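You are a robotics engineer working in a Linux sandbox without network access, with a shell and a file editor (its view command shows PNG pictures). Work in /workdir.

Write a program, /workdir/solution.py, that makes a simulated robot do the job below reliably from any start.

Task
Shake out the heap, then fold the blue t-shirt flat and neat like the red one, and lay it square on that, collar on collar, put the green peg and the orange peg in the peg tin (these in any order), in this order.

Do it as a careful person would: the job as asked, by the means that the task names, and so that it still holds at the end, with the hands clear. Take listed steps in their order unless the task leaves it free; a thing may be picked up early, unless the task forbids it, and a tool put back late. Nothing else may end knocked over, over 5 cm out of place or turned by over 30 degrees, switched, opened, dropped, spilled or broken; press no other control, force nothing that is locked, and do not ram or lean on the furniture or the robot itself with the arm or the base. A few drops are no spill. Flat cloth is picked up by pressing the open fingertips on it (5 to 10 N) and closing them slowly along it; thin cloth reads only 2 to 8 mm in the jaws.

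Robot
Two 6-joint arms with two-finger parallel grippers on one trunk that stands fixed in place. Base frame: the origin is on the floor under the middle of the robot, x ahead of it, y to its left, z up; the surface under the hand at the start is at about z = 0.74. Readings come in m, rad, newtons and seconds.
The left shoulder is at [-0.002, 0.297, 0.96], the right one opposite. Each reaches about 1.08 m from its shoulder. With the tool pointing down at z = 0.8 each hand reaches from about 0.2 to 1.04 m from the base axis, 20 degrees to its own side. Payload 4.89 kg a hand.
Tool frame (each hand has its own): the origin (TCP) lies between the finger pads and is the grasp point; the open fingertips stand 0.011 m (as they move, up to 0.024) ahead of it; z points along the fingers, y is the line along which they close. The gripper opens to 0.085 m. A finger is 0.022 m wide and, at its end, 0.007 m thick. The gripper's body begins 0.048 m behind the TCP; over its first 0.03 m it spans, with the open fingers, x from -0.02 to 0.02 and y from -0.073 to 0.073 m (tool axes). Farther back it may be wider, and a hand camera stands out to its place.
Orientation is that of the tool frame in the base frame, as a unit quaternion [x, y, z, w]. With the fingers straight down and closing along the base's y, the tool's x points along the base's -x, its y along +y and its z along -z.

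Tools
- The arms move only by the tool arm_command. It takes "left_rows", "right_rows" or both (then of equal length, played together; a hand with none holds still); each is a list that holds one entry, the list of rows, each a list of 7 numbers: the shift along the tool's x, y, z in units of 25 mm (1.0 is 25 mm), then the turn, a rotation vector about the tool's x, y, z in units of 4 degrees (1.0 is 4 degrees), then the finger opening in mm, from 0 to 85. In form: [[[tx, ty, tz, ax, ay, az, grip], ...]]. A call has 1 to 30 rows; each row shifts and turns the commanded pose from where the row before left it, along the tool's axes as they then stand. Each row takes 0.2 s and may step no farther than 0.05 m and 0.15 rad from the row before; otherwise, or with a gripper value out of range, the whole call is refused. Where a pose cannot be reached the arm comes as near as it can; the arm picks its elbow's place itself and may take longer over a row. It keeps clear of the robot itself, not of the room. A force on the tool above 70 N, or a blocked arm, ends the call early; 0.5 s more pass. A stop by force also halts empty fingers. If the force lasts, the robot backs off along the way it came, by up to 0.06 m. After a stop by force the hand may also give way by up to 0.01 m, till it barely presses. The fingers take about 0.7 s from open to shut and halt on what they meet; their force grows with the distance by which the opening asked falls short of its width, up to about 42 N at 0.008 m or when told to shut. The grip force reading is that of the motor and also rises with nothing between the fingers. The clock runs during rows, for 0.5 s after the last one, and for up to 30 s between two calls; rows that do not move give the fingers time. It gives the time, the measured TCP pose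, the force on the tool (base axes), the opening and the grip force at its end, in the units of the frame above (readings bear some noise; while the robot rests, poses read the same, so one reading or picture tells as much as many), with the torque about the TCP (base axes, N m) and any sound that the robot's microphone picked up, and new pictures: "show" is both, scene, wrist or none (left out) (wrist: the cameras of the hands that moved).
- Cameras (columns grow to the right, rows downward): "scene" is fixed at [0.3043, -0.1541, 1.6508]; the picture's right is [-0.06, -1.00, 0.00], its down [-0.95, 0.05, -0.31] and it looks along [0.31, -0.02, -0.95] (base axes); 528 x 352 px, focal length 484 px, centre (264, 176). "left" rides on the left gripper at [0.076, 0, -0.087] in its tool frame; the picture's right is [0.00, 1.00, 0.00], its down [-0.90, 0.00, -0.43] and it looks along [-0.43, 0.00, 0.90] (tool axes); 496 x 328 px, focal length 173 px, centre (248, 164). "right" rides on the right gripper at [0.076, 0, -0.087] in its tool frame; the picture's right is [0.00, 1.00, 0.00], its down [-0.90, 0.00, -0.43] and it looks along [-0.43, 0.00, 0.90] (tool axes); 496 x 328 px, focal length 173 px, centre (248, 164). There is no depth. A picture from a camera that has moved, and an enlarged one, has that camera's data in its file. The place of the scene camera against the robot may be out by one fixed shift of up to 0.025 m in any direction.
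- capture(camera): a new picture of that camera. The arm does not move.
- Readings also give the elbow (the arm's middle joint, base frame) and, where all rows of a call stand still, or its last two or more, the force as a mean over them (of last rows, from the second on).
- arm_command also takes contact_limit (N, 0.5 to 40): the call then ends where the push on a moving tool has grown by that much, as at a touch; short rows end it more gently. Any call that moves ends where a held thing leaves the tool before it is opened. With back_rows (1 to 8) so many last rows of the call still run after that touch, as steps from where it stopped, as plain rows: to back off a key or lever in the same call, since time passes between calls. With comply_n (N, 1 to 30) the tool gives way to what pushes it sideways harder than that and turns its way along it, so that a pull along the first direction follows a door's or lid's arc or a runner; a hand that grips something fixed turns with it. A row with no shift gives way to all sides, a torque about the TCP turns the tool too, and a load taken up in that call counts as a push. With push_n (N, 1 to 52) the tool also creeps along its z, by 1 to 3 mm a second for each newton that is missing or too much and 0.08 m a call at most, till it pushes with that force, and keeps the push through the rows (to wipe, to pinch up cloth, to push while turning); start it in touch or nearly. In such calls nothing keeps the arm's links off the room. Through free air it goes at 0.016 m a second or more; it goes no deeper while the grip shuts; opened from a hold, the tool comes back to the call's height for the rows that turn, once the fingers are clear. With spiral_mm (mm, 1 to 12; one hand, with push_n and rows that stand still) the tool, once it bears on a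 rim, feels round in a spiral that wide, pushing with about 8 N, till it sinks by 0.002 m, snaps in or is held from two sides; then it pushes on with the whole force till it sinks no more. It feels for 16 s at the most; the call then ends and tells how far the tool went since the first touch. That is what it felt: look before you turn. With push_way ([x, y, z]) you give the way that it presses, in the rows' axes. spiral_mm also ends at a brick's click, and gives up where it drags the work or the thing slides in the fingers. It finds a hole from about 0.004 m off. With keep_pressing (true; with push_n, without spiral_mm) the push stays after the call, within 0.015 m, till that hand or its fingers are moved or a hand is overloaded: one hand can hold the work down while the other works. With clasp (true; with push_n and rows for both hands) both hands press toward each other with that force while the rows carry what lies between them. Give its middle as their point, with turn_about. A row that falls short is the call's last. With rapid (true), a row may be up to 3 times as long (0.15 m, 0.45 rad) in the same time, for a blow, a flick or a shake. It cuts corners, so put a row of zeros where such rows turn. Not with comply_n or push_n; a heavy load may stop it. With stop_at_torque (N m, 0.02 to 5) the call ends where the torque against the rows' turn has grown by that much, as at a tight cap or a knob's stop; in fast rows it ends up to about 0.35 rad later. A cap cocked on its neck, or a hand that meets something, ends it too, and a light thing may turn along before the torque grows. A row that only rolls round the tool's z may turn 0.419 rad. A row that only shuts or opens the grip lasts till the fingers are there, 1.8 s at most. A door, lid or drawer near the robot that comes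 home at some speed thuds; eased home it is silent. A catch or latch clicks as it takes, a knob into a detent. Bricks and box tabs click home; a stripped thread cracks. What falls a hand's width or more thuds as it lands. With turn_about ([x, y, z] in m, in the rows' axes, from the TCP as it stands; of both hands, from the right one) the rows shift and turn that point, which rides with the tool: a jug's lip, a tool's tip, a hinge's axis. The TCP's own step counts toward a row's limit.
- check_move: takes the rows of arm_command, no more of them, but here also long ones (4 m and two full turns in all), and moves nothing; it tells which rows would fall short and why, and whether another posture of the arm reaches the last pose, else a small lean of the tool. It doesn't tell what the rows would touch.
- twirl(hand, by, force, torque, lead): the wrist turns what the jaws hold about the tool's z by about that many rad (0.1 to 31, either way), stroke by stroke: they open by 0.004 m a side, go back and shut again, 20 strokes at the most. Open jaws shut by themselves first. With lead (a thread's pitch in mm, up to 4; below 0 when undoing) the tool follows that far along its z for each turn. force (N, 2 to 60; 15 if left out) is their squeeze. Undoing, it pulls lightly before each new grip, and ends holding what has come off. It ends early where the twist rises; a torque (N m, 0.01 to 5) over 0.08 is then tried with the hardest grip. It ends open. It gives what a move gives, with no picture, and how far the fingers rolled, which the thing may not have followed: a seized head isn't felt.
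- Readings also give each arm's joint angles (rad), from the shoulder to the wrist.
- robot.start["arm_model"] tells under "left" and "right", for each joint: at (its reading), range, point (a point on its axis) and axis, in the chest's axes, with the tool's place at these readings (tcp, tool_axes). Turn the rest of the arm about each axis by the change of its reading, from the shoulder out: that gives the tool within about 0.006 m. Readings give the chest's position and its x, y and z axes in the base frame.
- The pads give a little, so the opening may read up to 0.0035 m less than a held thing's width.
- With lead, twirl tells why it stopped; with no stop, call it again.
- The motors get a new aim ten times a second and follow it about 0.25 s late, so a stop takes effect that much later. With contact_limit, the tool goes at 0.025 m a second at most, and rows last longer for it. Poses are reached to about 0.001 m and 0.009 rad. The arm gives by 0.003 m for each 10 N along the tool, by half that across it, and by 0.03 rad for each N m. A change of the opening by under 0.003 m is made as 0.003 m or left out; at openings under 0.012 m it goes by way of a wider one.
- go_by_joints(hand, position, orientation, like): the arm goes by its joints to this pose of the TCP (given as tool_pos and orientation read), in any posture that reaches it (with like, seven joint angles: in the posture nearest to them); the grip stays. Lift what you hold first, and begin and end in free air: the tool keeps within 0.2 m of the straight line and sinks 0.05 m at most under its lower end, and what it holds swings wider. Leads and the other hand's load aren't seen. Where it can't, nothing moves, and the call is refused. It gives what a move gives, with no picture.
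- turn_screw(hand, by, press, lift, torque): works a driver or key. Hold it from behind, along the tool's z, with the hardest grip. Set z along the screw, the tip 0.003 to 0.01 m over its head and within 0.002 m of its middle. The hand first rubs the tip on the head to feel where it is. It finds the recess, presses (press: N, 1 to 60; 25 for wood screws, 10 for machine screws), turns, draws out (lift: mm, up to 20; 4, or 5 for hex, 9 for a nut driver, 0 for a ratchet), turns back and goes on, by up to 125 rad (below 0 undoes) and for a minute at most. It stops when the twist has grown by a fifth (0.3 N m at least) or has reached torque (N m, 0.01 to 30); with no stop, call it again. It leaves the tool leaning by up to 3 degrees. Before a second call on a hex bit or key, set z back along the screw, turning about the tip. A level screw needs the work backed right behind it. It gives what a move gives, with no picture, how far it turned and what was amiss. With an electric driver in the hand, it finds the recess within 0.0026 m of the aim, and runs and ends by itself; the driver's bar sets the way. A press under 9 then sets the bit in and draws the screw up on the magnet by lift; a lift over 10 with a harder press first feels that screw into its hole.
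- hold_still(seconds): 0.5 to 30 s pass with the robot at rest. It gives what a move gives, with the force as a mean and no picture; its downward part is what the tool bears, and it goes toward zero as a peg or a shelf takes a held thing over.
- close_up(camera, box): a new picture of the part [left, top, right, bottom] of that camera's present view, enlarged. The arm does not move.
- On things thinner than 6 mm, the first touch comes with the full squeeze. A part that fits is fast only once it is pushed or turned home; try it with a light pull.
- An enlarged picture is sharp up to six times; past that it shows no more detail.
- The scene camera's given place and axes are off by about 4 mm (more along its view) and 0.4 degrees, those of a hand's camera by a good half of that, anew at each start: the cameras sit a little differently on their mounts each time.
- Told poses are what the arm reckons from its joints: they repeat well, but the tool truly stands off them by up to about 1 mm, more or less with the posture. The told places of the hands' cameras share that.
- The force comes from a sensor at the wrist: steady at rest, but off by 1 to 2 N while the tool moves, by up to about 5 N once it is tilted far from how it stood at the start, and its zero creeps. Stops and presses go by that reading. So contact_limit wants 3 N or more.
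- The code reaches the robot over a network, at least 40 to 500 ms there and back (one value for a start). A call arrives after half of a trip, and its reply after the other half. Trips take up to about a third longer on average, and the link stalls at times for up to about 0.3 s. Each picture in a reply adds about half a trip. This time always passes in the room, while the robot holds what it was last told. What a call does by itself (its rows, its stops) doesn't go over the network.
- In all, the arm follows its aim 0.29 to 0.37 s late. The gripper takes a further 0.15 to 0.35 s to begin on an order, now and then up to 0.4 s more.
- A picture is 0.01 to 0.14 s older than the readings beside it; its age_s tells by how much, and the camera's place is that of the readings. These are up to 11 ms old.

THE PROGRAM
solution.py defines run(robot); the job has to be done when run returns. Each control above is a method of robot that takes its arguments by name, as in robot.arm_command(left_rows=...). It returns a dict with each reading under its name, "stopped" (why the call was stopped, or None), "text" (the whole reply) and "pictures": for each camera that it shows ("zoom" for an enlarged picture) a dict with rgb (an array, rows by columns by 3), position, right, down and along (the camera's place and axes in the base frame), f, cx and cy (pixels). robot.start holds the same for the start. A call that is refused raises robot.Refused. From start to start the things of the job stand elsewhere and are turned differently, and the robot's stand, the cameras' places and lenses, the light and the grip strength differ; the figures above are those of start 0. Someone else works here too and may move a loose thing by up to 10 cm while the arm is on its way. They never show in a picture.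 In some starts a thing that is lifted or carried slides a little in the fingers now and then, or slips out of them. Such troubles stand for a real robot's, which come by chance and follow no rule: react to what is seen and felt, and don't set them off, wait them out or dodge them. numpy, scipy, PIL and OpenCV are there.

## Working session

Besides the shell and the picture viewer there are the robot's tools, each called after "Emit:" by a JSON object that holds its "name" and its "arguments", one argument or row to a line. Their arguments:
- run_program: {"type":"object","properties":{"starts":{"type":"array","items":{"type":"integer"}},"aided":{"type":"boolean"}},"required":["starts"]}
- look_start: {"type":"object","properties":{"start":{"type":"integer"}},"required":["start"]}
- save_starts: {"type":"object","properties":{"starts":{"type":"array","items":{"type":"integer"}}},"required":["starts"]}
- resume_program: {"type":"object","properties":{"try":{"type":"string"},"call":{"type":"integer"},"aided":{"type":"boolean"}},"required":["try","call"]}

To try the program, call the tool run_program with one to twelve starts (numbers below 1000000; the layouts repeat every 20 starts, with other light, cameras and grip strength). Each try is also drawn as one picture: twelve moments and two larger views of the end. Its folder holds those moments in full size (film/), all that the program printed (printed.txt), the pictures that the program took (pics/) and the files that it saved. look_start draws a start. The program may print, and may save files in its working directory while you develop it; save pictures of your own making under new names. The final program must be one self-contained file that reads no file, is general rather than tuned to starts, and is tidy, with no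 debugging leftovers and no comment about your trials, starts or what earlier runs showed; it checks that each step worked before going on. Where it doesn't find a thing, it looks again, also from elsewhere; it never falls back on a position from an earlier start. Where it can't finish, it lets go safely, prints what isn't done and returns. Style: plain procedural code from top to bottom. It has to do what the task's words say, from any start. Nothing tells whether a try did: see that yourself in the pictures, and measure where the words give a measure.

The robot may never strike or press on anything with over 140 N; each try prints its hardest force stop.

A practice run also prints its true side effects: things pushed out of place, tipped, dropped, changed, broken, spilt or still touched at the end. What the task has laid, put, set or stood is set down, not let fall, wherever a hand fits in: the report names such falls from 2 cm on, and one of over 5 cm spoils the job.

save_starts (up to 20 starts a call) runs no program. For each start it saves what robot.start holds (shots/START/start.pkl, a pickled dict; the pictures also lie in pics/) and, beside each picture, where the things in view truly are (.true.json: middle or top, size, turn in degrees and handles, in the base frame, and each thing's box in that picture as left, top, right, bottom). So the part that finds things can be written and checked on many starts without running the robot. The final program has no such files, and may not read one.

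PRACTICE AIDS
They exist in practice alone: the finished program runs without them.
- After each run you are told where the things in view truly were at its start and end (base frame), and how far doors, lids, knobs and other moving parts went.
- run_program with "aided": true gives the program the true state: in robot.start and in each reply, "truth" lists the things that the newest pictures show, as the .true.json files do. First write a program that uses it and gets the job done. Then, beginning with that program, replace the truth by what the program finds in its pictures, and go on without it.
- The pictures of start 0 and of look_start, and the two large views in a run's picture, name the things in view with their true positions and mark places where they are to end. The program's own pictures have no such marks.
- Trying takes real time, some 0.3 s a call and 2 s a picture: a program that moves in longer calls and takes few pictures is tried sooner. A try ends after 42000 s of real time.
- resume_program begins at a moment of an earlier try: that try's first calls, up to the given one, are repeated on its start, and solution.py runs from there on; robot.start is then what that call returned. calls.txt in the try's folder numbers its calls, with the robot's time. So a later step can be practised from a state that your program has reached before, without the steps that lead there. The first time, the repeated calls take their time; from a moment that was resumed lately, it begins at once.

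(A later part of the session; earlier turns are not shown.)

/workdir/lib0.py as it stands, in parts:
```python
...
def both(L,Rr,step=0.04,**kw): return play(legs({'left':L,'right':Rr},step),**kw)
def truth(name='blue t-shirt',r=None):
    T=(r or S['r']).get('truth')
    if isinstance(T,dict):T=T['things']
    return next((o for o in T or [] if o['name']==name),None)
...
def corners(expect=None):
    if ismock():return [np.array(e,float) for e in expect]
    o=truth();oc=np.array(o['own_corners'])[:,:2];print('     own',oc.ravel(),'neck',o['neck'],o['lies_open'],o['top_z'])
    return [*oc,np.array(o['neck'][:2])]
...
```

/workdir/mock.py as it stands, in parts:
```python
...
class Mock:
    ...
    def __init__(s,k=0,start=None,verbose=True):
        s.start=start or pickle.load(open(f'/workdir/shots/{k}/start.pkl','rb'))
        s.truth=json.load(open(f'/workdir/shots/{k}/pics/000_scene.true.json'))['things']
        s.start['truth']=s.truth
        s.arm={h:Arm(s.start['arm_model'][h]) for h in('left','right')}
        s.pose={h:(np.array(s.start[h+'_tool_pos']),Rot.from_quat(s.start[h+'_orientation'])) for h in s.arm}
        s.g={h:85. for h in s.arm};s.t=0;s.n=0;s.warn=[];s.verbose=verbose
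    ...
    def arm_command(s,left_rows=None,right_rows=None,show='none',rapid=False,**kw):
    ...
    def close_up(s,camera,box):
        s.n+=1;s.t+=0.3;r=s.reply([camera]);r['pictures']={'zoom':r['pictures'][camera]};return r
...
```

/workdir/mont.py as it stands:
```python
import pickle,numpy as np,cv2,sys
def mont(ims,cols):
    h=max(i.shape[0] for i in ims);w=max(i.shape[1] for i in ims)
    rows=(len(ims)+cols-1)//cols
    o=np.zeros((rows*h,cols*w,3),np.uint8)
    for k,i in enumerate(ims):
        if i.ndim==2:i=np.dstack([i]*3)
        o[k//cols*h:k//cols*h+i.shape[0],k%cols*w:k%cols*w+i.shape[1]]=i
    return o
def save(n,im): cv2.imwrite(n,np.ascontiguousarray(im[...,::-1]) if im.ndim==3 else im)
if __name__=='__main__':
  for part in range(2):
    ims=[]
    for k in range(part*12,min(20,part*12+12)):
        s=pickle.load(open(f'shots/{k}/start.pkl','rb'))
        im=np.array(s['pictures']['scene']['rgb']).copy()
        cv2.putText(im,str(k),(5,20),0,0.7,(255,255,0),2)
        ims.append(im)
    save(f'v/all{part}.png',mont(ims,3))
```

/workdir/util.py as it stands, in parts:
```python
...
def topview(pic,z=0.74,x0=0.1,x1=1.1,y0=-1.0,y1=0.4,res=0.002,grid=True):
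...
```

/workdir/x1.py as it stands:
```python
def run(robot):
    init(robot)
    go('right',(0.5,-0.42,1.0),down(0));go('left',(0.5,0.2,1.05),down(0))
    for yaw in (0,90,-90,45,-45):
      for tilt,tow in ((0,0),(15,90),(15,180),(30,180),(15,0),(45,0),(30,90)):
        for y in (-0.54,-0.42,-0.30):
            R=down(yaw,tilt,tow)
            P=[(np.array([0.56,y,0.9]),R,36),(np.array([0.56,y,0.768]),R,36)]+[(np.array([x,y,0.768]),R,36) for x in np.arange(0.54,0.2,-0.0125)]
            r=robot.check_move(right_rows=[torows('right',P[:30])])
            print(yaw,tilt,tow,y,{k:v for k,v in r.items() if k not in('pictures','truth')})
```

```bash
cd /workdir; python3 - <<'E'
from util import *
ims=[]
for k in (0,3,2,10,1,7):
    s=pickle.load(open(f'shots/{k}/start.pkl','rb'))
    T=json.load(open(f'shots/{k}/pics/000_scene.true.json'))['things'];b=[o for o in T if o['name']=='blue t-shirt'][0];c=b['centre']
    p=s['pictures']['right' if k in(0,2) else 'scene']
    p={k:(np.array(v) if k!='rgb' else v) for k,v in p.items()}
    im=topview(p,0.745,c[0]-0.16,c[0]+0.16,c[1]-0.16,c[1]+0.16,0.0008,False)
    im=np.clip(255*(im/255.)**0.7,0,255).astype(np.uint8)
    for i,q in enumerate(b['own_corners']+[b['neck']]):
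        cv2.putText(im,'HHSSN'[i],(int((c[1]+0.16-q[1])/0.0008)-4,int((c[0]+0.16-q[0])/0.0008)+4),0,0.4,(255,0,0),1)
    ims.append(im)
cv2.imwrite('v/a.png',np.vstack([np.hstack(ims[:3]),np.hstack(ims[3:])])[...,::-1])
E
```

```text
Traceback (most recent call last):
  File "<stdin>", line 13, in <module>
ValueError: all the input array dimensions except for the concatenation axis must match exactly, but along dimension 1, the array at index 0 has size 1200 and the array at index 1 has size 1202
```

View /workdir/v/a.png

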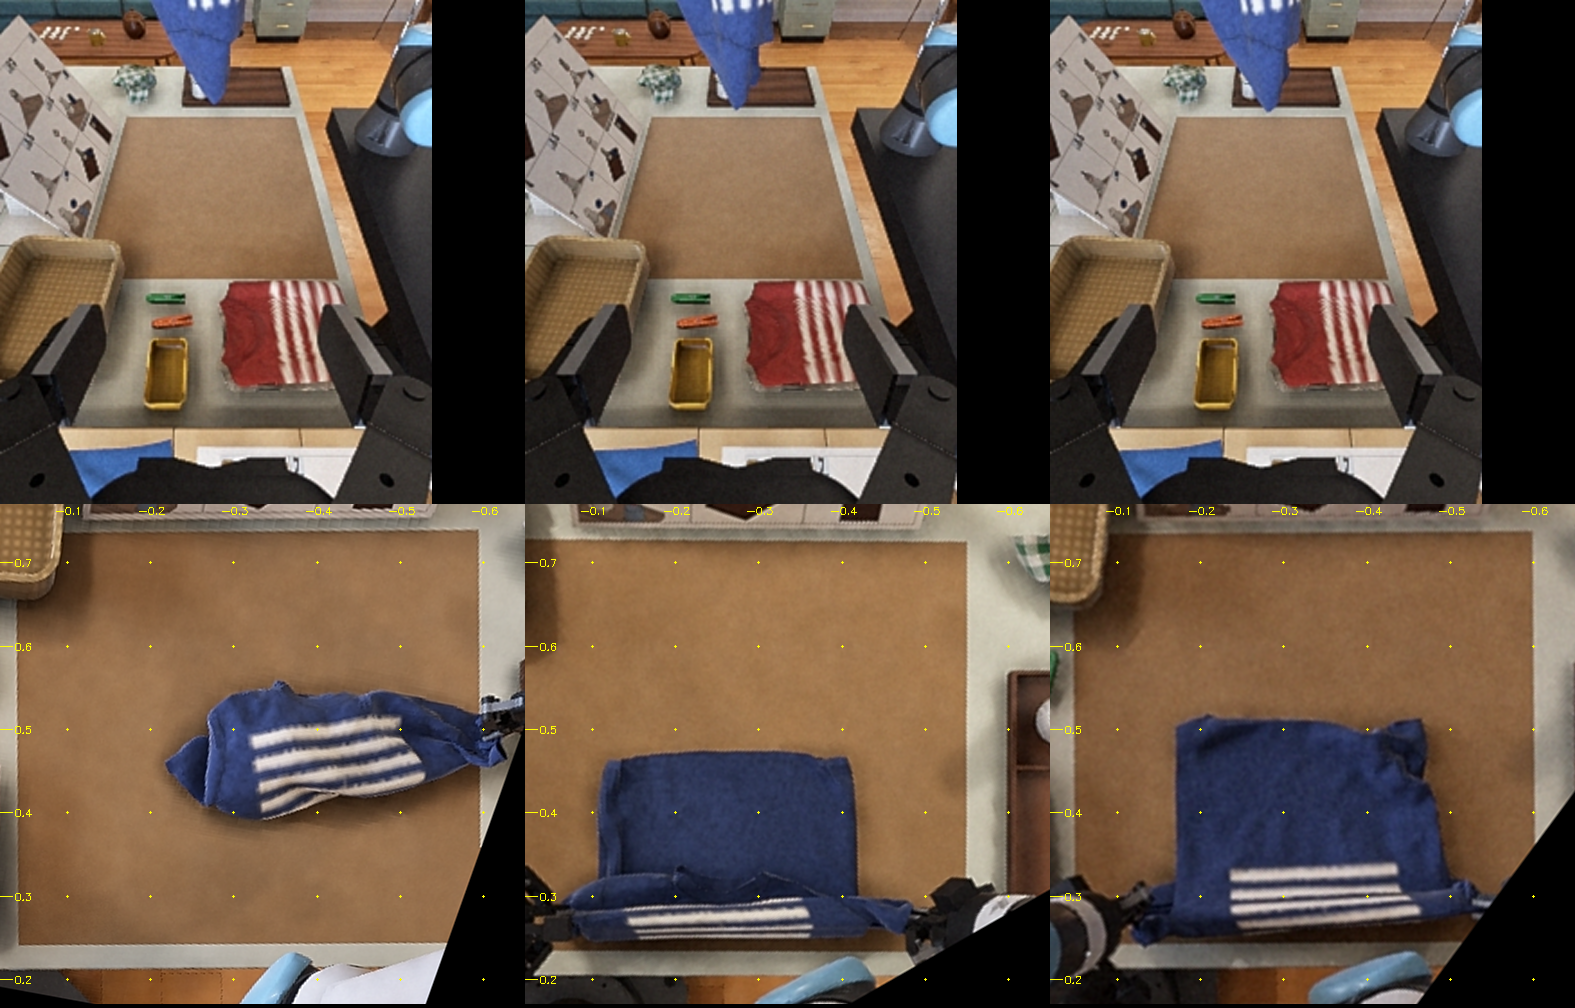

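```bash
cd /workdir; python3 - <<'E'
from util import *
ims=[]
for k in (0,3,2,10,1,7):
    s=pickle.load(open(f'shots/{k}/start.pkl','rb'))
    T=json.load(open(f'shots/{k}/pics/000_scene.true.json'))['things'];b=[o for o in T if o['name']=='blue t-shirt'][0];c=b['centre']
    p=s['pictures']['right' if k in(0,2) else 'scene']
    p={k:(np.array(v) if k!='rgb' else v) for k,v in p.items()}
    im=topview(p,0.745,c[0]-0.14,c[0]+0.14,c[1]-0.14,c[1]+0.14,0.0008,False)[:350,:350]
    im=np.clip(255*(im/255.)**0.7,0,255).astype(np.uint8)
    for i,q in enumerate(b['own_corners']+[b['neck']]):
        cv2.putText(im,'HHSSN'[i],(int((c[1]+0.14-q[1])/0.0008)-4,int((c[0]+0.14-q[0])/0.0008)+4),0,0.4,(255,0,0),1)
    ims.append(im)
cv2.imwrite('v/a.png',np.vstack([np.hstack(ims[:3]),np.hstack(ims[3:])])[...,::-1])
E
```

```text
(no output)
```

View /workdir/v/a.png

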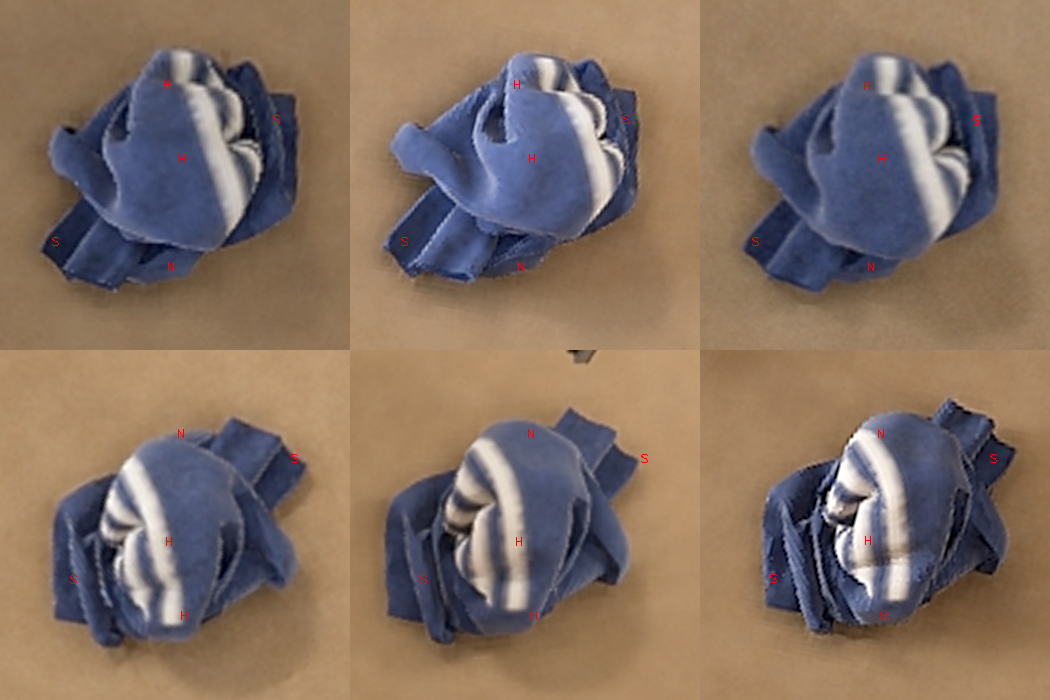

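```bash
cd /workdir; cat > lib1.py <<'E'
import time, os, builtins
import numpy as np, cv2
from scipy.spatial.transform import Rotation as Rot
np.set_printoptions(precision=3,suppress=True,linewidth=200)
S={}
TABLE=0.74
BASE={'left':np.array([0.06,0.42]),'right':np.array([0.06,-0.42])}
UP=np.array([0,0,1.0])
def ismock(): return type(S['robot']).__name__=='Mock'
def print(*a):
    if ismock():
        if S['robot'].verbose>1:builtins.print(*a)
    else:
        with open('log.txt','a') as f:builtins.print(*a,file=f)
def init(robot):
    S['robot']=robot; S['r']=robot.start;S['truth']=robot.start.get('truth');S['n']=0
    S['grip']={h:min(85.0,robot.start[h+'_opening']*1000) for h in BASE}
def truth(name='blue t-shirt'):
    T=S['truth']
    if isinstance(T,dict):T=T['things']
    return next((o for o in T or [] if o['name']==name and 'centre' in o),None)
def pos(h): return np.array(S['r'][h+'_tool_pos'],float)
def rot(h): return Rot.from_quat(S['r'][h+'_orientation'])
def unit(a): return np.array([np.cos(np.radians(a)),np.sin(np.radians(a))])
def azim(v): return np.degrees(np.arctan2(v[1],v[0]))
def rz(a): return Rot.from_euler('z',a,degrees=True)
def lean(tilt,towards): return Rot.from_rotvec(np.radians(tilt)*np.r_[unit(towards-90),0])
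def down(yaw=0,tilt=0,towards=0): return lean(tilt,towards)*rz(yaw)*Rot.from_quat([0,1,0,0])
def tip(g):
    s=-0.094+g/2/57.15
    return 0.024-0.05715*(0.9956-np.sqrt(1-s*s))
def excess(h,p,R):
    z=R.apply(UP);w=p-0.242*z
    far=np.linalg.norm(w[:2]-BASE[h])-0.105-np.sqrt(max(0.795**2-(w[2]-0.96)**2,0))
    near=0.285-np.linalg.norm((p-0.265*z)[:2]-BASE[h])
    return far,near
def reach(h,p,R,level=False):
    """lean R no more than needed; level: only about the closing line"""
    p=np.asarray(p,float);far,near=excess(h,p,R)
    if max(far,near)<=0:return R
    d=(p[:2]-BASE[h])*(1 if far>0 else -1)
    if level:
        x=R.apply([1,0,0])[:2];d=x*np.sign(x@d)
    for t in range(1,56):
        Q=lean(t,azim(d))*R
        if max(excess(h,p,Q))<=0:break
    return Q
def note(r,tag='',hs=BASE):
    S['r']=r;S['n']+=1
    if r.get('pictures') and r.get('truth'):S['truth']=r['truth']
    s=f"{S['n']} {tag} t={r['time_s']:.1f} "
    for h in hs:s+=f"{h[0]}:{np.array(r[h+'_tool_pos'])} F{np.round(r[h+'_ft_force']).astype(int)} o={r[h+'_opening']*1000:.1f} "
    print(s,r['stopped'] or '')
    return r
def torows(h,poses):
    p,R=pos(h),rot(h);rows=[]
    for q,Q,g in poses:
        rows.append([*map(float,R.inv().apply(q-p)/0.025),*map(float,np.degrees((R.inv()*Q).as_rotvec())/4),float(g)])
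        p,R=np.array(q,float),Q
    return rows
def play(paths,tag='',**kw):
    n=len(next(iter(paths.values())))
    for i in range(0,n,30):
        a={h+'_rows':[torows(h,P[i:i+30])] for h,P in paths.items()}
        k=dict(kw)
        if i+30<n:k.pop('show',None)
        r=note(S['robot'].arm_command(**a,**k),tag,list(paths))
        for h,P in paths.items():
            S['grip'][h]=P[i:i+30][-1][2]
            e=np.linalg.norm(pos(h)-P[i:i+30][-1][0])
            if e>0.008 and 'push_n' not in kw and 'contact_limit' not in kw:print('   SHORT',h,round(e,3),[l for l in r['text'].split('\n') if 'short' in l])
        if r['stopped']:break
    return r
def legs(goals,step=0.045,turn=0.125):
    cur={h:(pos(h),rot(h),S['grip'][h]) for h in goals};out={h:[] for h in goals}
    for j in range(len(next(iter(goals.values())))):
        nxt={}
        for h in goals:
            w=list(goals[h][j])+[None]*3
            p,R,g=(cur[h][i] if w[i] is None else w[i] for i in range(3));p=np.array(p,float)
            nxt[h]=(p,reach(h,p,R),g)
        n=max(1,*[int(np.ceil(max(np.linalg.norm(nxt[h][0]-cur[h][0])/step,(cur[h][1].inv()*nxt[h][1]).magnitude()/turn))) for h in goals])
        for h in goals:
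            d=(cur[h][1].inv()*nxt[h][1]).as_rotvec()
            for i in range(1,n+1):
                out[h].append((cur[h][0]+(nxt[h][0]-cur[h][0])*i/n,cur[h][1]*Rot.from_rotvec(d*i/n),nxt[h][2]))
        cur=nxt
    return out
def move(goals,step=0.045,**kw): return play(legs(goals,step),**kw)
def go(h,p=None,R=None,g=None,step=0.045,**kw): return move({h:[(p,R,g)]},step,**kw)
def wig(h,gs,p=None):
    p=pos(h) if p is None else p
    return [(p+rot(h).apply([0.0004*(i%2==0),0,0]),rot(h),g) for i,g in enumerate(gs)]
def project(pic,P):
    d=np.asarray(P,float)-pic['position'];z=d@np.array(pic['along'])
    return np.stack([pic['cx']+pic['f']*(d@np.array(pic['right']))/z,pic['cy']+pic['f']*(d@np.array(pic['down']))/z],-1)
def photo(h,c,size,z=TABLE,tag='',other=None,height=None):
    """overhead picture of the patch with middle c and size (x,y)"""
    H=height or max(size[0]*0.98,size[1]*0.6,0.28)
    R=down(0,10,180);p=np.r_[c[:2],z+H]-R.apply([0.076,0,-0.087])
    G={h:[(p,R,85)]}
    if other:G.update(other)
    r=move(G,tag='look',show='wrist');pic=r['pictures'][h]
    uv=project(pic,[(c[0]+a*size[0]/2,c[1]+b*size[1]/2,z) for a in(-1,1) for b in(-1,1)])
    lo,hi=uv.min(0),uv.max(0);w=min(496,max(hi[0]-lo[0],(hi[1]-lo[1])*496/328));s=np.array([w,w*328/496])
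    lo=np.clip((lo+hi-s)/2,0,np.array([496,328])-s)
    r=S['robot'].close_up(camera=h,box=[int(round(v)) for v in (*lo,*(lo+s))]);S['n']+=1
    pic=r['pictures']['zoom'];keep(pic,tag)
    return pic
def keep(pic,tag):
    if ismock():return
    import pickle
    S['k']=S.get('k',0)+1
    pickle.dump({**{k:np.array(v) for k,v in pic.items()},'truth':S['truth'],'call':S['n']},open(f"k{S['k']:02d}_{tag}.pkl",'wb'))
def slot(n=99):
    for i in range(n):
        try:os.close(os.open(f'/workdir/slots/{i}',os.O_CREAT|os.O_EXCL));return i
        except FileExistsError:pass
E
cat > x2.py <<'E'
def run(robot):
    init(robot)
    try:print('slot',slot())
    except Exception as e:print('slot',repr(e))
    photo('right',(0.53,-0.37),(0.7,0.9),tag='mat',height=0.55,other={'left':[((0.5,0.35,1.1),down(0),85)]})
    c=truth()['centre'];photo('right',c,(0.3,0.3),tag='heap',height=0.4)
    photo('right',(0.5,0.0),(0.55,0.5),tag='side')
    photo('right',truth('folded red t-shirt')['centre'],(0.3,0.3),z=0.78,tag='pile')
    for k,name in enumerate(('green peg','orange peg')):
        o=truth(name);photo('right',(o['centre'][0],o['centre'][1]+0.05),(0.2,0.3),tag='pegs')
        o=truth(name);t=truth('peg tin');a=(o['yaw']+90)%180-90;c=np.array(o['centre'])
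        z=TABLE+0.007+tip(16)
        move({'right':[((c[0],c[1],0.86),down(a),34),((c[0],c[1],z+0.01),),((c[0],c[1],z),)]},tag='down')
        play({'right':wig('right',[13]*6)},'grip',show='wrist');print(S['r']['right_gripper_force'])
        q=np.array(t['centre'][:2])+[0.011*(1-2*k),0]
        move({'right':[((c[0],c[1],0.84),),((q[0],q[1],0.84),down(90))]},tag='carry',show='wrist');keep(S['r']['pictures']['right'],'held')
        move({'right':[((q[0],q[1],z+0.008+0.01*k),)]},step=0.02,tag='lower')
        play({'right':wig('right',[22]*5)},'open')
        go('right',(q[0],q[1],0.86),step=0.025)
    photo('right',(t['centre'][0],t['centre'][1]-0.05),(0.2,0.3),tag='tin')
E
cat lib1.py x2.py > solution.py; mkdir -p slots; rm -f slots/*; python3 mock.py 0 13 17 10; rm -f slots/*
```

```text
===== 0
time 44.5 calls 26
===== 13
time 46.49999999999999 calls 26
===== 17
time 44.89999999999999 calls 26
===== 10
time 43.900000000000006 calls 26
```

Emit:
{"name": "run_program", "arguments": {
  "starts": [220,233,237,226,235,229],
  "aided": true
}}

```text
start 220: the program ran to its end; ended at 54 s after 26 calls; force stops 0; side effects: none; picture: runs/008_start220/film.png
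truly, at the start (base frame, m): blue t-shirt middle [0.577, -0.431, 0.773], its own corners (two of the hem, then the upper outer ends) [[0.649, -0.424, 0.741], [0.59, -0.436, 0.741], [0.525, -0.335, 0.741], [0.621, -0.511, 0.741]], the middle of its top edge [0.504, -0.427, 0.742], 19% lying open; green peg middle [0.656, -0.099, 0.748], turned -2.0 degrees; peg tin top [0.655, 0.035, 0.744], turned -90.0 degrees; orange peg middle [0.691, -0.059, 0.748], turned 5.0 degrees; peg tin middle [0.655, 0.035, 0.757], turned -90.0 degrees; blue rag middle [0.717, 0.242, 0.841], its own corners [[0.83, 0.153, 0.841], [0.808, 0.349, 0.841], [0.611, 0.328, 0.841], [0.633, 0.132, 0.841]], 100% lying open; folded red t-shirt middle [0.456, -0.006, 0.771], turned -89.0 degrees; folded cream t-shirt middle [0.466, -0.002, 0.75], turned -91.0 degrees; spice mill leaflet middle [0.47, 0.325, 0.84], turned -90.0 degrees; bean jug middle [0.904, 0.228, 0.896], turned -70.0 degrees; filter lid middle [0.62, -0.813, 0.855], turned -90.0 degrees; wicker basket middle [0.86, -0.04, 0.77], turned -90.0 degrees; coffee tray leaflet middle [0.949, -0.435, 0.873], turned -90.0 degrees; drip filter middle [0.62, -0.813, 0.823], turned -90.0 degrees
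truly, at the end (base frame, m): blue t-shirt middle [0.577, -0.431, 0.773], its own corners (two of the hem, then the upper outer ends) [[0.649, -0.424, 0.741], [0.59, -0.436, 0.741], [0.525, -0.335, 0.741], [0.621, -0.511, 0.741]], the middle of its top edge [0.504, -0.427, 0.742], 19% lying open; green peg middle [0.665, 0.033, 0.752], turned 90.0 degrees; peg tin top [0.654, 0.035, 0.744], turned -90.0 degrees; orange peg middle [0.642, 0.034, 0.752], turned 90.0 degrees; peg tin middle [0.654, 0.035, 0.757], turned -90.0 degrees; wicker basket middle [0.86, -0.04, 0.77], turned -90.0 degrees; spice mill leaflet middle [0.47, 0.325, 0.84], turned -90.0 degrees; blue rag middle [0.717, 0.242, 0.841], its own corners [[0.83, 0.153, 0.841], [0.808, 0.349, 0.841], [0.611, 0.328, 0.841], [0.633, 0.132, 0.841]], 100% lying open; folded red t-shirt middle [0.456, -0.006, 0.771], turned -89.0 degrees; folded cream t-shirt middle [0.466, -0.002, 0.75], turned -91.0 degrees; bean jug middle [0.904, 0.228, 0.896], turned -70.0 degrees

start 233: the program crashed; ended at 8 s after 6 calls; force stops 0; side effects: none; picture: runs/008_start233/film.png
truly, at the start (base frame, m): blue t-shirt middle [0.483, -0.419, 0.773], its own corners (two of the hem, then the upper outer ends) [[0.411, -0.426, 0.741], [0.471, -0.413, 0.741], [0.536, -0.514, 0.741], [0.44, -0.338, 0.741]], the middle of its top edge [0.556, -0.423, 0.742], 19% lying open; green peg middle [0.555, -0.133, 0.748], turned -38.0 degrees; peg tin top [0.57, 0.033, 0.744], turned -84.0 degrees; orange peg middle [0.554, -0.055, 0.748], turned 2.0 degrees; peg tin middle [0.57, 0.033, 0.757], turned -84.0 degrees; blue rag middle [0.617, 0.242, 0.841], its own corners [[0.73, 0.153, 0.841],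 [0.708, 0.349, 0.841], [0.511, 0.328, 0.841], [0.533, 0.132, 0.841]], 100% lying open; wicker basket middle [0.74, -0.026, 0.77], turned -92.0 degrees; folded red t-shirt middle [0.355, -0.054, 0.771], turned -92.0 degrees; folded cream t-shirt middle [0.365, -0.053, 0.75], turned -95.0 degrees; bean jug middle [0.804, 0.228, 0.896], turned -70.0 degrees; filter lid middle [0.52, -0.813, 0.855], turned -90.0 degrees; coffee tray leaflet middle [0.849, -0.435, 0.873], turned -90.0 degrees; spice mill leaflet middle [0.37, 0.325, 0.84], turned -90.0 degrees; drip filter middle [0.52, -0.813, 0.823], turned -90.0 degrees
truly, at the end (base frame, m): blue t-shirt middle [0.483, -0.419, 0.773], its own corners (two of the hem, then the upper outer ends) [[0.411, -0.426, 0.741], [0.471, -0.413, 0.741], [0.536, -0.514, 0.741], [0.44, -0.338, 0.741]], the middle of its top edge [0.556, -0.423, 0.742], 19% lying open; green peg middle [0.555, -0.133, 0.748], turned -38.0 degrees; peg tin top [0.57, 0.033, 0.744], turned -84.0 degrees; orange peg middle [0.554, -0.055, 0.748], turned 2.0 degrees; spice mill leaflet middle [0.37, 0.325, 0.84], turned -90.0 degrees; blue rag middle [0.617, 0.242, 0.841], its own corners [[0.73, 0.153, 0.841], [0.708, 0.349, 0.841], [0.511, 0.328, 0.841], [0.533, 0.132, 0.841]], 100% lying open; bean jug middle [0.804, 0.228, 0.896], turned -70.0 degrees; dry crust middle [0.796, 0.535, 0.855], turned -57.0 degrees; peg tin middle [0.57, 0.033, 0.757], turned -84.0 degrees
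Traceback (most recent call last):
  File "solution.py", line 126, in run
    photo('right',truth('folded red t-shirt')['centre'],(0.3,0.3),z=0.78,tag='pile')
                  ~~~~~~~~~~~~~~~~~~~~~~~~~~~^^^^^^^^^^
TypeError: 'NoneType' object is not subscriptable

start 237: the program ran to its end; ended at 49 s after 26 calls; force stops 0; side effects: none; picture: runs/008_start237/film.png
truly, at the start (base frame, m): blue t-shirt middle [0.577, -0.481, 0.773], its own corners (two of the hem, then the upper outer ends) [[0.649, -0.474, 0.741], [0.59, -0.486, 0.741], [0.525, -0.385, 0.741], [0.621, -0.561, 0.741]], the middle of its top edge [0.504, -0.477, 0.742], 19% lying open; green peg middle [0.663, -0.177, 0.748], turned -12.0 degrees; peg tin top [0.655, -0.015, 0.744], turned -90.0 degrees; orange peg middle [0.686, -0.116, 0.748], turned 17.0 degrees; folded red t-shirt middle [0.462, -0.071, 0.771], turned -95.0 degrees; folded cream t-shirt middle [0.472, -0.073, 0.75], turned -98.0 degrees; spice mill leaflet middle [0.47, 0.275, 0.84], turned -90.0 degrees; peg tin middle [0.655, -0.015, 0.757], turned -90.0 degrees; blue rag middle [0.717, 0.192, 0.841], its own corners [[0.83, 0.103, 0.841], [0.808, 0.299, 0.841], [0.611, 0.278, 0.841], [0.633, 0.082, 0.841]], 100% lying open; filter lid middle [0.62, -0.863, 0.855], turned -90.0 degrees; drip filter middle [0.62, -0.863, 0.823], turned -90.0 degrees
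truly, at the end (base frame, m): blue t-shirt middle [0.577, -0.481, 0.773], its own corners (two of the hem, then the upper outer ends) [[0.649, -0.474, 0.741], [0.59, -0.486, 0.741], [0.525, -0.385, 0.741], [0.621, -0.561, 0.741]], the middle of its top edge [0.504, -0.477, 0.742], 19% lying open; green peg middle [0.665, -0.016, 0.752], turned 88.0 degrees; peg tin top [0.653, -0.015, 0.744], turned -90.0 degrees; orange peg middle [0.645, -0.015, 0.752], turned 91.0 degrees; peg tin middle [0.653, -0.015, 0.757], turned -90.0 degrees; wicker basket middle [0.851, -0.086, 0.77], turned -90.0 degrees; blue rag middle [0.717, 0.192, 0.841], its own corners [[0.83, 0.103, 0.841], [0.808, 0.299, 0.841], [0.611, 0.278, 0.841], [0.633, 0.082, 0.841]], 100% lying open; spice mill leaflet middle [0.47, 0.275, 0.84], turned -90.0 degrees; folded red t-shirt middle [0.462, -0.071, 0.771], turned -95.0 degrees; folded cream t-shirt middle [0.472, -0.073, 0.75], turned -98.0 degrees; bean jug middle [0.904, 0.178, 0.896], turned -70.0 degrees

start 226: the program ran to its end; ended at 50 s after 26 calls; force stops 0; side effects: none; picture: runs/008_start226/film.png
truly, at the start (base frame, m): blue t-shirt middle [0.533, -0.319, 0.773], its own corners (two of the hem, then the upper outer ends) [[0.461, -0.326, 0.741], [0.52, -0.314, 0.741], [0.586, -0.415, 0.741], [0.489, -0.238, 0.741]], the middle of its top edge [0.606, -0.323, 0.742], 19% lying open; green peg middle [0.64, -0.022, 0.748], turned -3.0 degrees; peg tin top [0.605, 0.135, 0.744], turned -90.0 degrees; orange peg middle [0.647, 0.046, 0.748], turned 6.0 degrees; peg tin middle [0.605, 0.135, 0.757], turned -90.0 degrees; blue rag middle [0.667, 0.342, 0.841], its own corners [[0.78, 0.253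, 0.841], [0.758, 0.449, 0.841], [0.561, 0.428, 0.841], [0.583, 0.232, 0.841]], 100% lying open; folded red t-shirt middle [0.409, 0.037, 0.771], turned -82.0 degrees; filter lid middle [0.57, -0.713, 0.855], turned -90.0 degrees; coffee tray leaflet middle [0.899, -0.335, 0.873], turned -90.0 degrees; folded cream t-shirt middle [0.42, 0.047, 0.75], turned -84.0 degrees; drip filter middle [0.57, -0.713, 0.823], turned -90.0 degrees; spice mill leaflet middle [0.42, 0.425, 0.84], turned -90.0 degrees; bean jug middle [0.854, 0.328, 0.896], turned -70.0 degrees; enamel cup middle [0.561, -0.71, 0.775], turned 160.0 degrees
truly, at the end (base frame, m): blue t-shirt middle [0.533, -0.319, 0.773], its own corners (two of the hem, then the upper outer ends) [[0.461, -0.326, 0.741], [0.52, -0.314, 0.741], [0.586, -0.415, 0.741], [0.489, -0.238, 0.741]], the middle of its top edge [0.606, -0.323, 0.742], 19% lying open; green peg middle [0.614, 0.132, 0.752], turned 88.0 degrees; peg tin top [0.601, 0.134, 0.744], turned -91.0 degrees; orange peg middle [0.588, 0.132, 0.752], turned 88.0 degrees; peg tin middle [0.601, 0.134, 0.757], turned -91.0 degrees; wicker basket middle [0.829, 0.066, 0.77], turned -90.0 degrees; blue rag middle [0.667, 0.342, 0.841], its own corners [[0.78, 0.253, 0.841], [0.758, 0.449, 0.841], [0.561, 0.428, 0.841], [0.583, 0.232, 0.841]], 100% lying open; spice mill leaflet middle [0.42, 0.425, 0.84], turned -90.0 degrees; folded red t-shirt middle [0.409, 0.037, 0.771], turned -82.0 degrees; folded cream t-shirt middle [0.42, 0.047, 0.75], turned -84.0 degrees; bean jug middle [0.854, 0.328, 0.896], turned -70.0 degrees

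start 235: the program crashed; ended at 7 s after 6 calls; force stops 0; side effects: none; picture: runs/008_start235/film.png
truly, at the start (base frame, m): blue t-shirt middle [0.483, -0.369, 0.773], its own corners (two of the hem, then the upper outer ends) [[0.411, -0.376, 0.741], [0.47, -0.364, 0.741], [0.536, -0.465, 0.741], [0.439, -0.288, 0.741]], the middle of its top edge [0.556, -0.373, 0.742], 19% lying open; green peg middle [0.565, -0.077, 0.748], turned -31.0 degrees; peg tin top [0.555, 0.085, 0.744], turned -90.0 degrees; orange peg middle [0.559, 0.004, 0.748], turned 9.0 degrees; coffee tray leaflet middle [0.849, -0.385, 0.873], turned -90.0 degrees; folded red t-shirt middle [0.359, -0.035, 0.771], turned -83.0 degrees; peg tin middle [0.555, 0.085, 0.757], turned -90.0 degrees; folded cream t-shirt middle [0.371, -0.025, 0.75], turned -85.0 degrees; blue rag middle [0.617, 0.292, 0.841], its own corners [[0.73, 0.203, 0.841], [0.708, 0.399, 0.841], [0.511, 0.378, 0.841], [0.533, 0.182, 0.841]], 100% lying open; filter lid middle [0.52, -0.763, 0.855], turned -90.0 degrees; drip filter middle [0.52, -0.763, 0.823], turned -90.0 degrees
truly, at the end (base frame, m): blue t-shirt middle [0.483, -0.369, 0.773], its own corners (two of the hem, then the upper outer ends) [[0.411, -0.376, 0.741], [0.47, -0.364, 0.741], [0.536, -0.465, 0.741], [0.439, -0.288, 0.741]], the middle of its top edge [0.556, -0.373, 0.742], 19% lying open; green peg middle [0.565, -0.077, 0.748], turned -31.0 degrees; peg tin top [0.555, 0.085, 0.744], turned -90.0 degrees; orange peg middle [0.559, 0.004, 0.748], turned 9.0 degrees; blue rag middle [0.617, 0.292, 0.841], its own corners [[0.73, 0.203, 0.841], [0.708, 0.399, 0.841], [0.511, 0.378, 0.841], [0.533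, 0.182, 0.841]], 100% lying open; spice mill leaflet middle [0.37, 0.375, 0.84], turned -90.0 degrees; bean jug middle [0.804, 0.278, 0.896], turned -70.0 degrees; peg tin middle [0.555, 0.085, 0.757], turned -90.0 degrees
Traceback (most recent call last):
  File "solution.py", line 126, in run
    photo('right',truth('folded red t-shirt')['centre'],(0.3,0.3),z=0.78,tag='pile')
                  ~~~~~~~~~~~~~~~~~~~~~~~~~~~^^^^^^^^^^
TypeError: 'NoneType' object is not subscriptable

start 229: the program ran to its end; ended at 51 s after 26 calls; force stops 0; side effects: none; picture: runs/008_start229/film.png
truly, at the start (base frame, m): blue t-shirt middle [0.533, -0.419, 0.773], its own corners (two of the hem, then the upper outer ends) [[0.461, -0.426, 0.741], [0.521, -0.413, 0.741], [0.586, -0.514, 0.741], [0.49, -0.338, 0.741]], the middle of its top edge [0.606, -0.423, 0.742], 19% lying open; green peg middle [0.656, -0.098, 0.748], turned 6.0 degrees; peg tin top [0.605, 0.035, 0.744], turned -90.0 degrees; orange peg middle [0.617, -0.054, 0.748], turned -7.0 degrees; blue rag middle [0.667, 0.242, 0.841], its own corners [[0.78, 0.153, 0.841], [0.758, 0.349, 0.841], [0.561, 0.328, 0.841], [0.583, 0.132, 0.841]], 100% lying open; peg tin middle [0.605, 0.035, 0.757], turned -90.0 degrees; bean jug middle [0.854, 0.228, 0.896], turned -70.0 degrees; folded red t-shirt middle [0.414, -0.053, 0.771], turned -85.0 degrees; folded cream t-shirt middle [0.426, -0.045, 0.75], turned -87.0 degrees; wicker basket middle [0.813, -0.036, 0.77], turned -90.0 degrees; spice mill leaflet middle [0.42, 0.325, 0.84], turned -90.0 degrees; coffee tray leaflet middle [0.899, -0.435, 0.873], turned -90.0 degrees
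truly, at the end (base frame, m): blue t-shirt middle [0.533, -0.419, 0.773], its own corners (two of the hem, then the upper outer ends) [[0.461, -0.426, 0.741], [0.521, -0.413, 0.741], [0.586, -0.514, 0.741], [0.49, -0.338, 0.741]], the middle of its top edge [0.606, -0.423, 0.742], 19% lying open; green peg middle [0.615, 0.034, 0.752], turned 89.0 degrees; peg tin top [0.604, 0.035, 0.744], turned -90.0 degrees; orange peg middle [0.592, 0.035, 0.752], turned 90.0 degrees; peg tin middle [0.604, 0.035, 0.757], turned -90.0 degrees; wicker basket middle [0.813, -0.036, 0.77], turned -90.0 degrees; blue rag middle [0.667, 0.242, 0.841], its own corners [[0.78, 0.153, 0.841], [0.758, 0.349, 0.841], [0.561, 0.328, 0.841], [0.583, 0.132, 0.841]], 100% lying open; spice mill leaflet middle [0.42, 0.325, 0.84], turned -90.0 degrees; folded red t-shirt middle [0.414, -0.053, 0.771], turned -85.0 degrees; folded cream t-shirt middle [0.426, -0.045, 0.75], turned -87.0 degrees; bean jug middle [0.854, 0.228, 0.896], turned -70.0 degrees
```

```bash
cd /workdir; ls runs/008_start220 runs/008_start220/pics | head -40 | tr '\n' ' '; head -3 runs/008_start2*/log.txt | grep slot; tail -18 runs/008_start226/log.txt; mkdir -p data; cat > stash.sh <<'E'
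for d in runs/$1_start*; do n=$(basename $d); mkdir -p data/$n; cp $d/*.pkl $d/log.txt data/$n/ 2>/dev/null; done
E
sh stash.sh 008
cat > pv.py <<'E'
"""python3 pv.py cols scale file... : raw pictures side by side"""
import sys,pickle,cv2,numpy as np,glob
cols,scale=int(sys.argv[1]),float(sys.argv[2]);ims=[]
for g in sys.argv[3:]:
    for f in sorted(glob.glob(g)):
        im=np.ascontiguousarray(pickle.load(open(f,'rb'))['rgb']);im=cv2.resize(im,(int(496*scale),int(328*scale)),interpolation=cv2.INTER_AREA if scale<1 else cv2.INTER_CUBIC)
        cv2.putText(im,f.split('start')[-1][:-4],(2,12),0,0.4,(255,255,0),1);ims.append(im)
while len(ims)%cols:ims.append(ims[0]*0)
cv2.imwrite('v/a.png',np.vstack([np.hstack(ims[i:i+cols]) for i in range(0,len(ims),cols)])[...,::-1])
E
python3 pv.py 3 0.9 'data/008_start226/*.pkl'
```

```text
runs/008_start220: calls.txt film film.png k01_mat.pkl k02_heap.pkl k03_side.pkl k04_pile.pkl k05_pegs.pkl k06_held.pkl k07_pegs.pkl k08_held.pkl k09_tin.pkl log.txt pics printed.txt solution.py  runs/008_start220/pics: 000_left.json 000_left.png 000_right.json 000_right.png 000_scene.json 000_scene.png 001_left.json 001_left.png 001_right.json 001_right.png 002_zoom.json 002_zoom.png 003_right.json 003_right.png 004_zoom.json 004_zoom.png 006_right.json 006_right.png 007_zoom.json 007_zoom.png 008_right.json slot 1
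slot 5
slot 2
slot 4
slot 3
slot 0
11 down t=14.7 r:[ 0.64  -0.023  0.771] F[0 0 0] o=34.4  
12 grip t=17.2 r:[ 0.64  -0.023  0.771] F[1 0 0] o=15.2  
20.7
13 carry t=21.4 r:[0.616 0.136 0.84 ] F[0 0 0] o=15.2  
14 lower t=23.1 r:[0.619 0.136 0.792] F[ 0 -4 24] o=15.2  
   SHORT right 0.013 []
15 open t=26.3 r:[0.619 0.136 0.792] F[ 3  0 23] o=23.2  
16  t=27.8 r:[0.615 0.134 0.848] F[0 0 0] o=22.0  
   SHORT right 0.012 []
17 look t=31.3 r:[0.707 0.096 0.922] F[1 0 0] o=85.3  
19 down t=33.9 r:[0.647 0.047 0.771] F[ 0  0 -1] o=33.5  
20 grip t=36.6 r:[0.647 0.047 0.77 ] F[0 0 0] o=15.2  
20.9
21 carry t=40.4 r:[0.594 0.135 0.841] F[0 0 1] o=15.2  
22 lower t=41.9 r:[0.595 0.135 0.793] F[0 0 8] o=15.2  
23 open t=44.6 r:[0.595 0.135 0.793] F[0 0 9] o=22.0  
24  t=46.0 r:[0.593 0.135 0.855] F[ 0  0 -1] o=22.0  
25 look t=49.5 r:[0.664 0.085 0.921] F[ 1 -1 -1] o=85.3  
```

View /workdir/v/a.png

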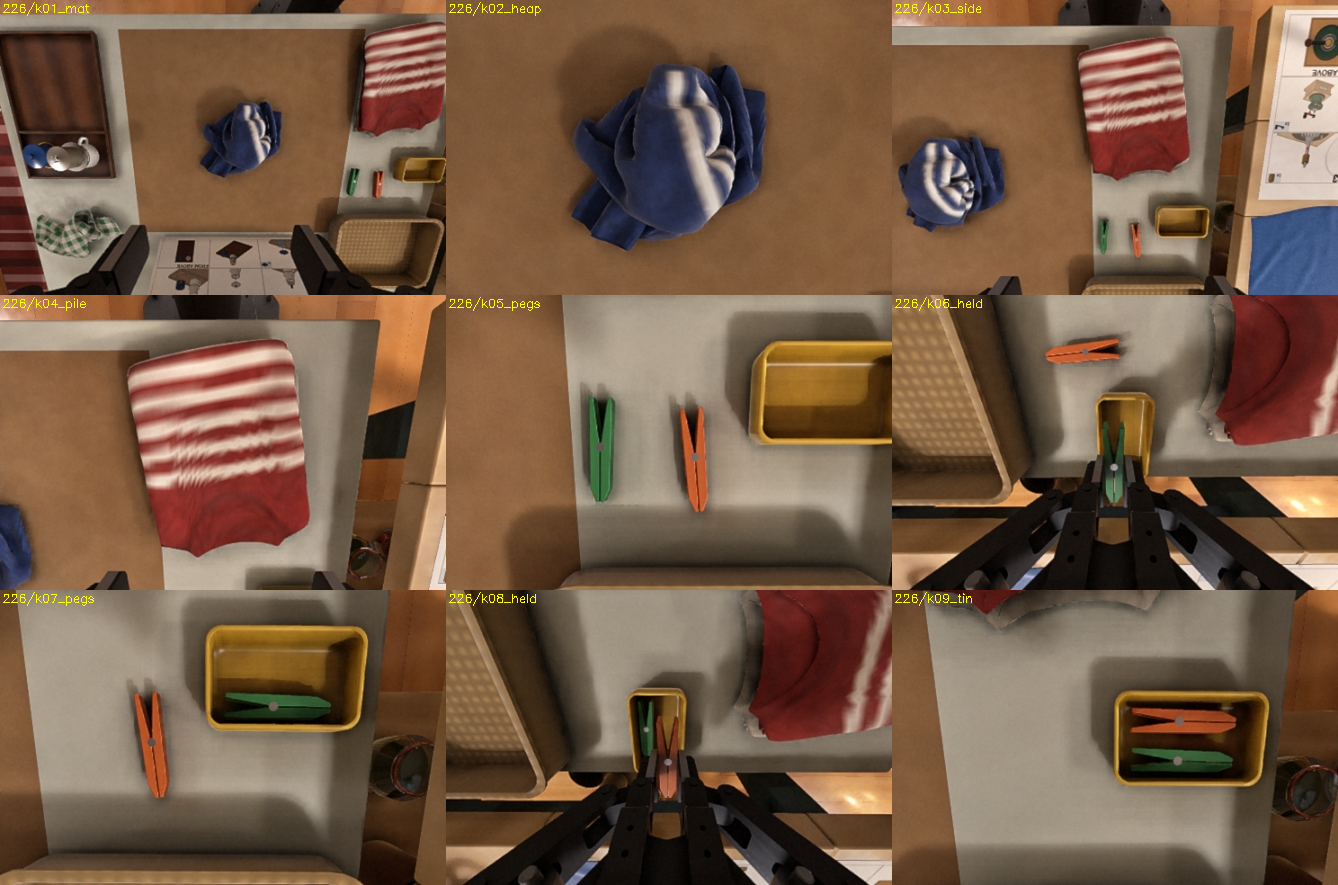

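```bash
cd /workdir; for k in 220 237 229; do grep -A1 lower runs/008_start$k/log.txt | grep lower; done; python3 - <<'E'
import pickle,glob,numpy as np,cv2
from util import project
np.set_printoptions(precision=2,suppress=True,linewidth=200)
for f in sorted(glob.glob('data/008*/k01_mat.pkl')):
    p=pickle.load(open(f,'rb'));T={o['name']:o for o in p['truth'] if 'centre' in o}
    c=np.array(T['blue t-shirt']['centre']);im=p['rgb'].astype(float)
    def col(P):
        u,v=project(p,P).astype(int)
        if not(0<=u<496 and 0<=v<328):return None
        return np.median(im[max(v-1,0):v+2,max(u-1,0):u+2].reshape(-1,3),0).astype(int)
    print(f[5:18],'mat',col([c[0]+.15,c[1]-.15,.74]),col([c[0]-.15,c[1]+.15,.74]),'table',col([c[0],c[1]-.32,.74]),'blue',col([*T['blue t-shirt']['own_corners'][2][:2],.745]+np.array([0,0,0])),col(c+[0,0,.07]),'green',col(T['green peg']['centre']+np.array([0.012,0,0])) if 'green peg' in T else '', 'or',col(T['orange peg']['centre']+np.array([0.012,0,0])) if 'orange peg' in T else '')
E
python3 pv.py 3 0.9 'data/008_*/k01*.pkl'
```

```text
14 lower t=25.5 r:[0.668 0.035 0.792] F[ 0 -3 26] o=15.2  
22 lower t=45.0 r:[0.647 0.036 0.793] F[ 0 -1  9] o=15.2  
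14 lower t=23.1 r:[ 0.668 -0.015  0.793] F[ 0 -1 28] o=15.4  
22 lower t=41.7 r:[ 0.646 -0.014  0.794] F[ 0  0 11] o=15.4  
14 lower t=23.5 r:[0.619 0.035 0.792] F[ 0 -3 28] o=15.4  
22 lower t=42.5 r:[0.596 0.036 0.793] F[ 0 -2  8] o=15.4  
008_start220/ mat [161 116  74] [209 153  96] table [118 106  91] blue [29 33 54] [53 61 97] green [ 98 149 102] or [219 118  75]
008_start226/ mat [131  91  60] [131  92  60] table [115 105  92] blue [23 26 44] [38 44 71] green [ 79 119  82] or [185  97  66]
008_start229/ mat [149 108  72] [142 103  67] table [135 126 111] blue [25 28 48] [41 47 76] green [ 82 128  86] or [196 114  80]
008_start233/ mat [153 113  73] [140 102  65] table [119 110  95] blue [24 28 46] [46 52 81] green [ 95 121  85] or [185  99  59]
008_start235/ mat [136  97  60] [124  85  51] table [115 106  91] blue [28 23 33] [36 41 67] green [ 69 113  74] or [72 26 12]
008_start237/ mat [166 121  78] [157 115  75] table [106  95  83] blue [22 25 41] [ 54  65 103] green [ 82 132  84] or [172  93  58]
```

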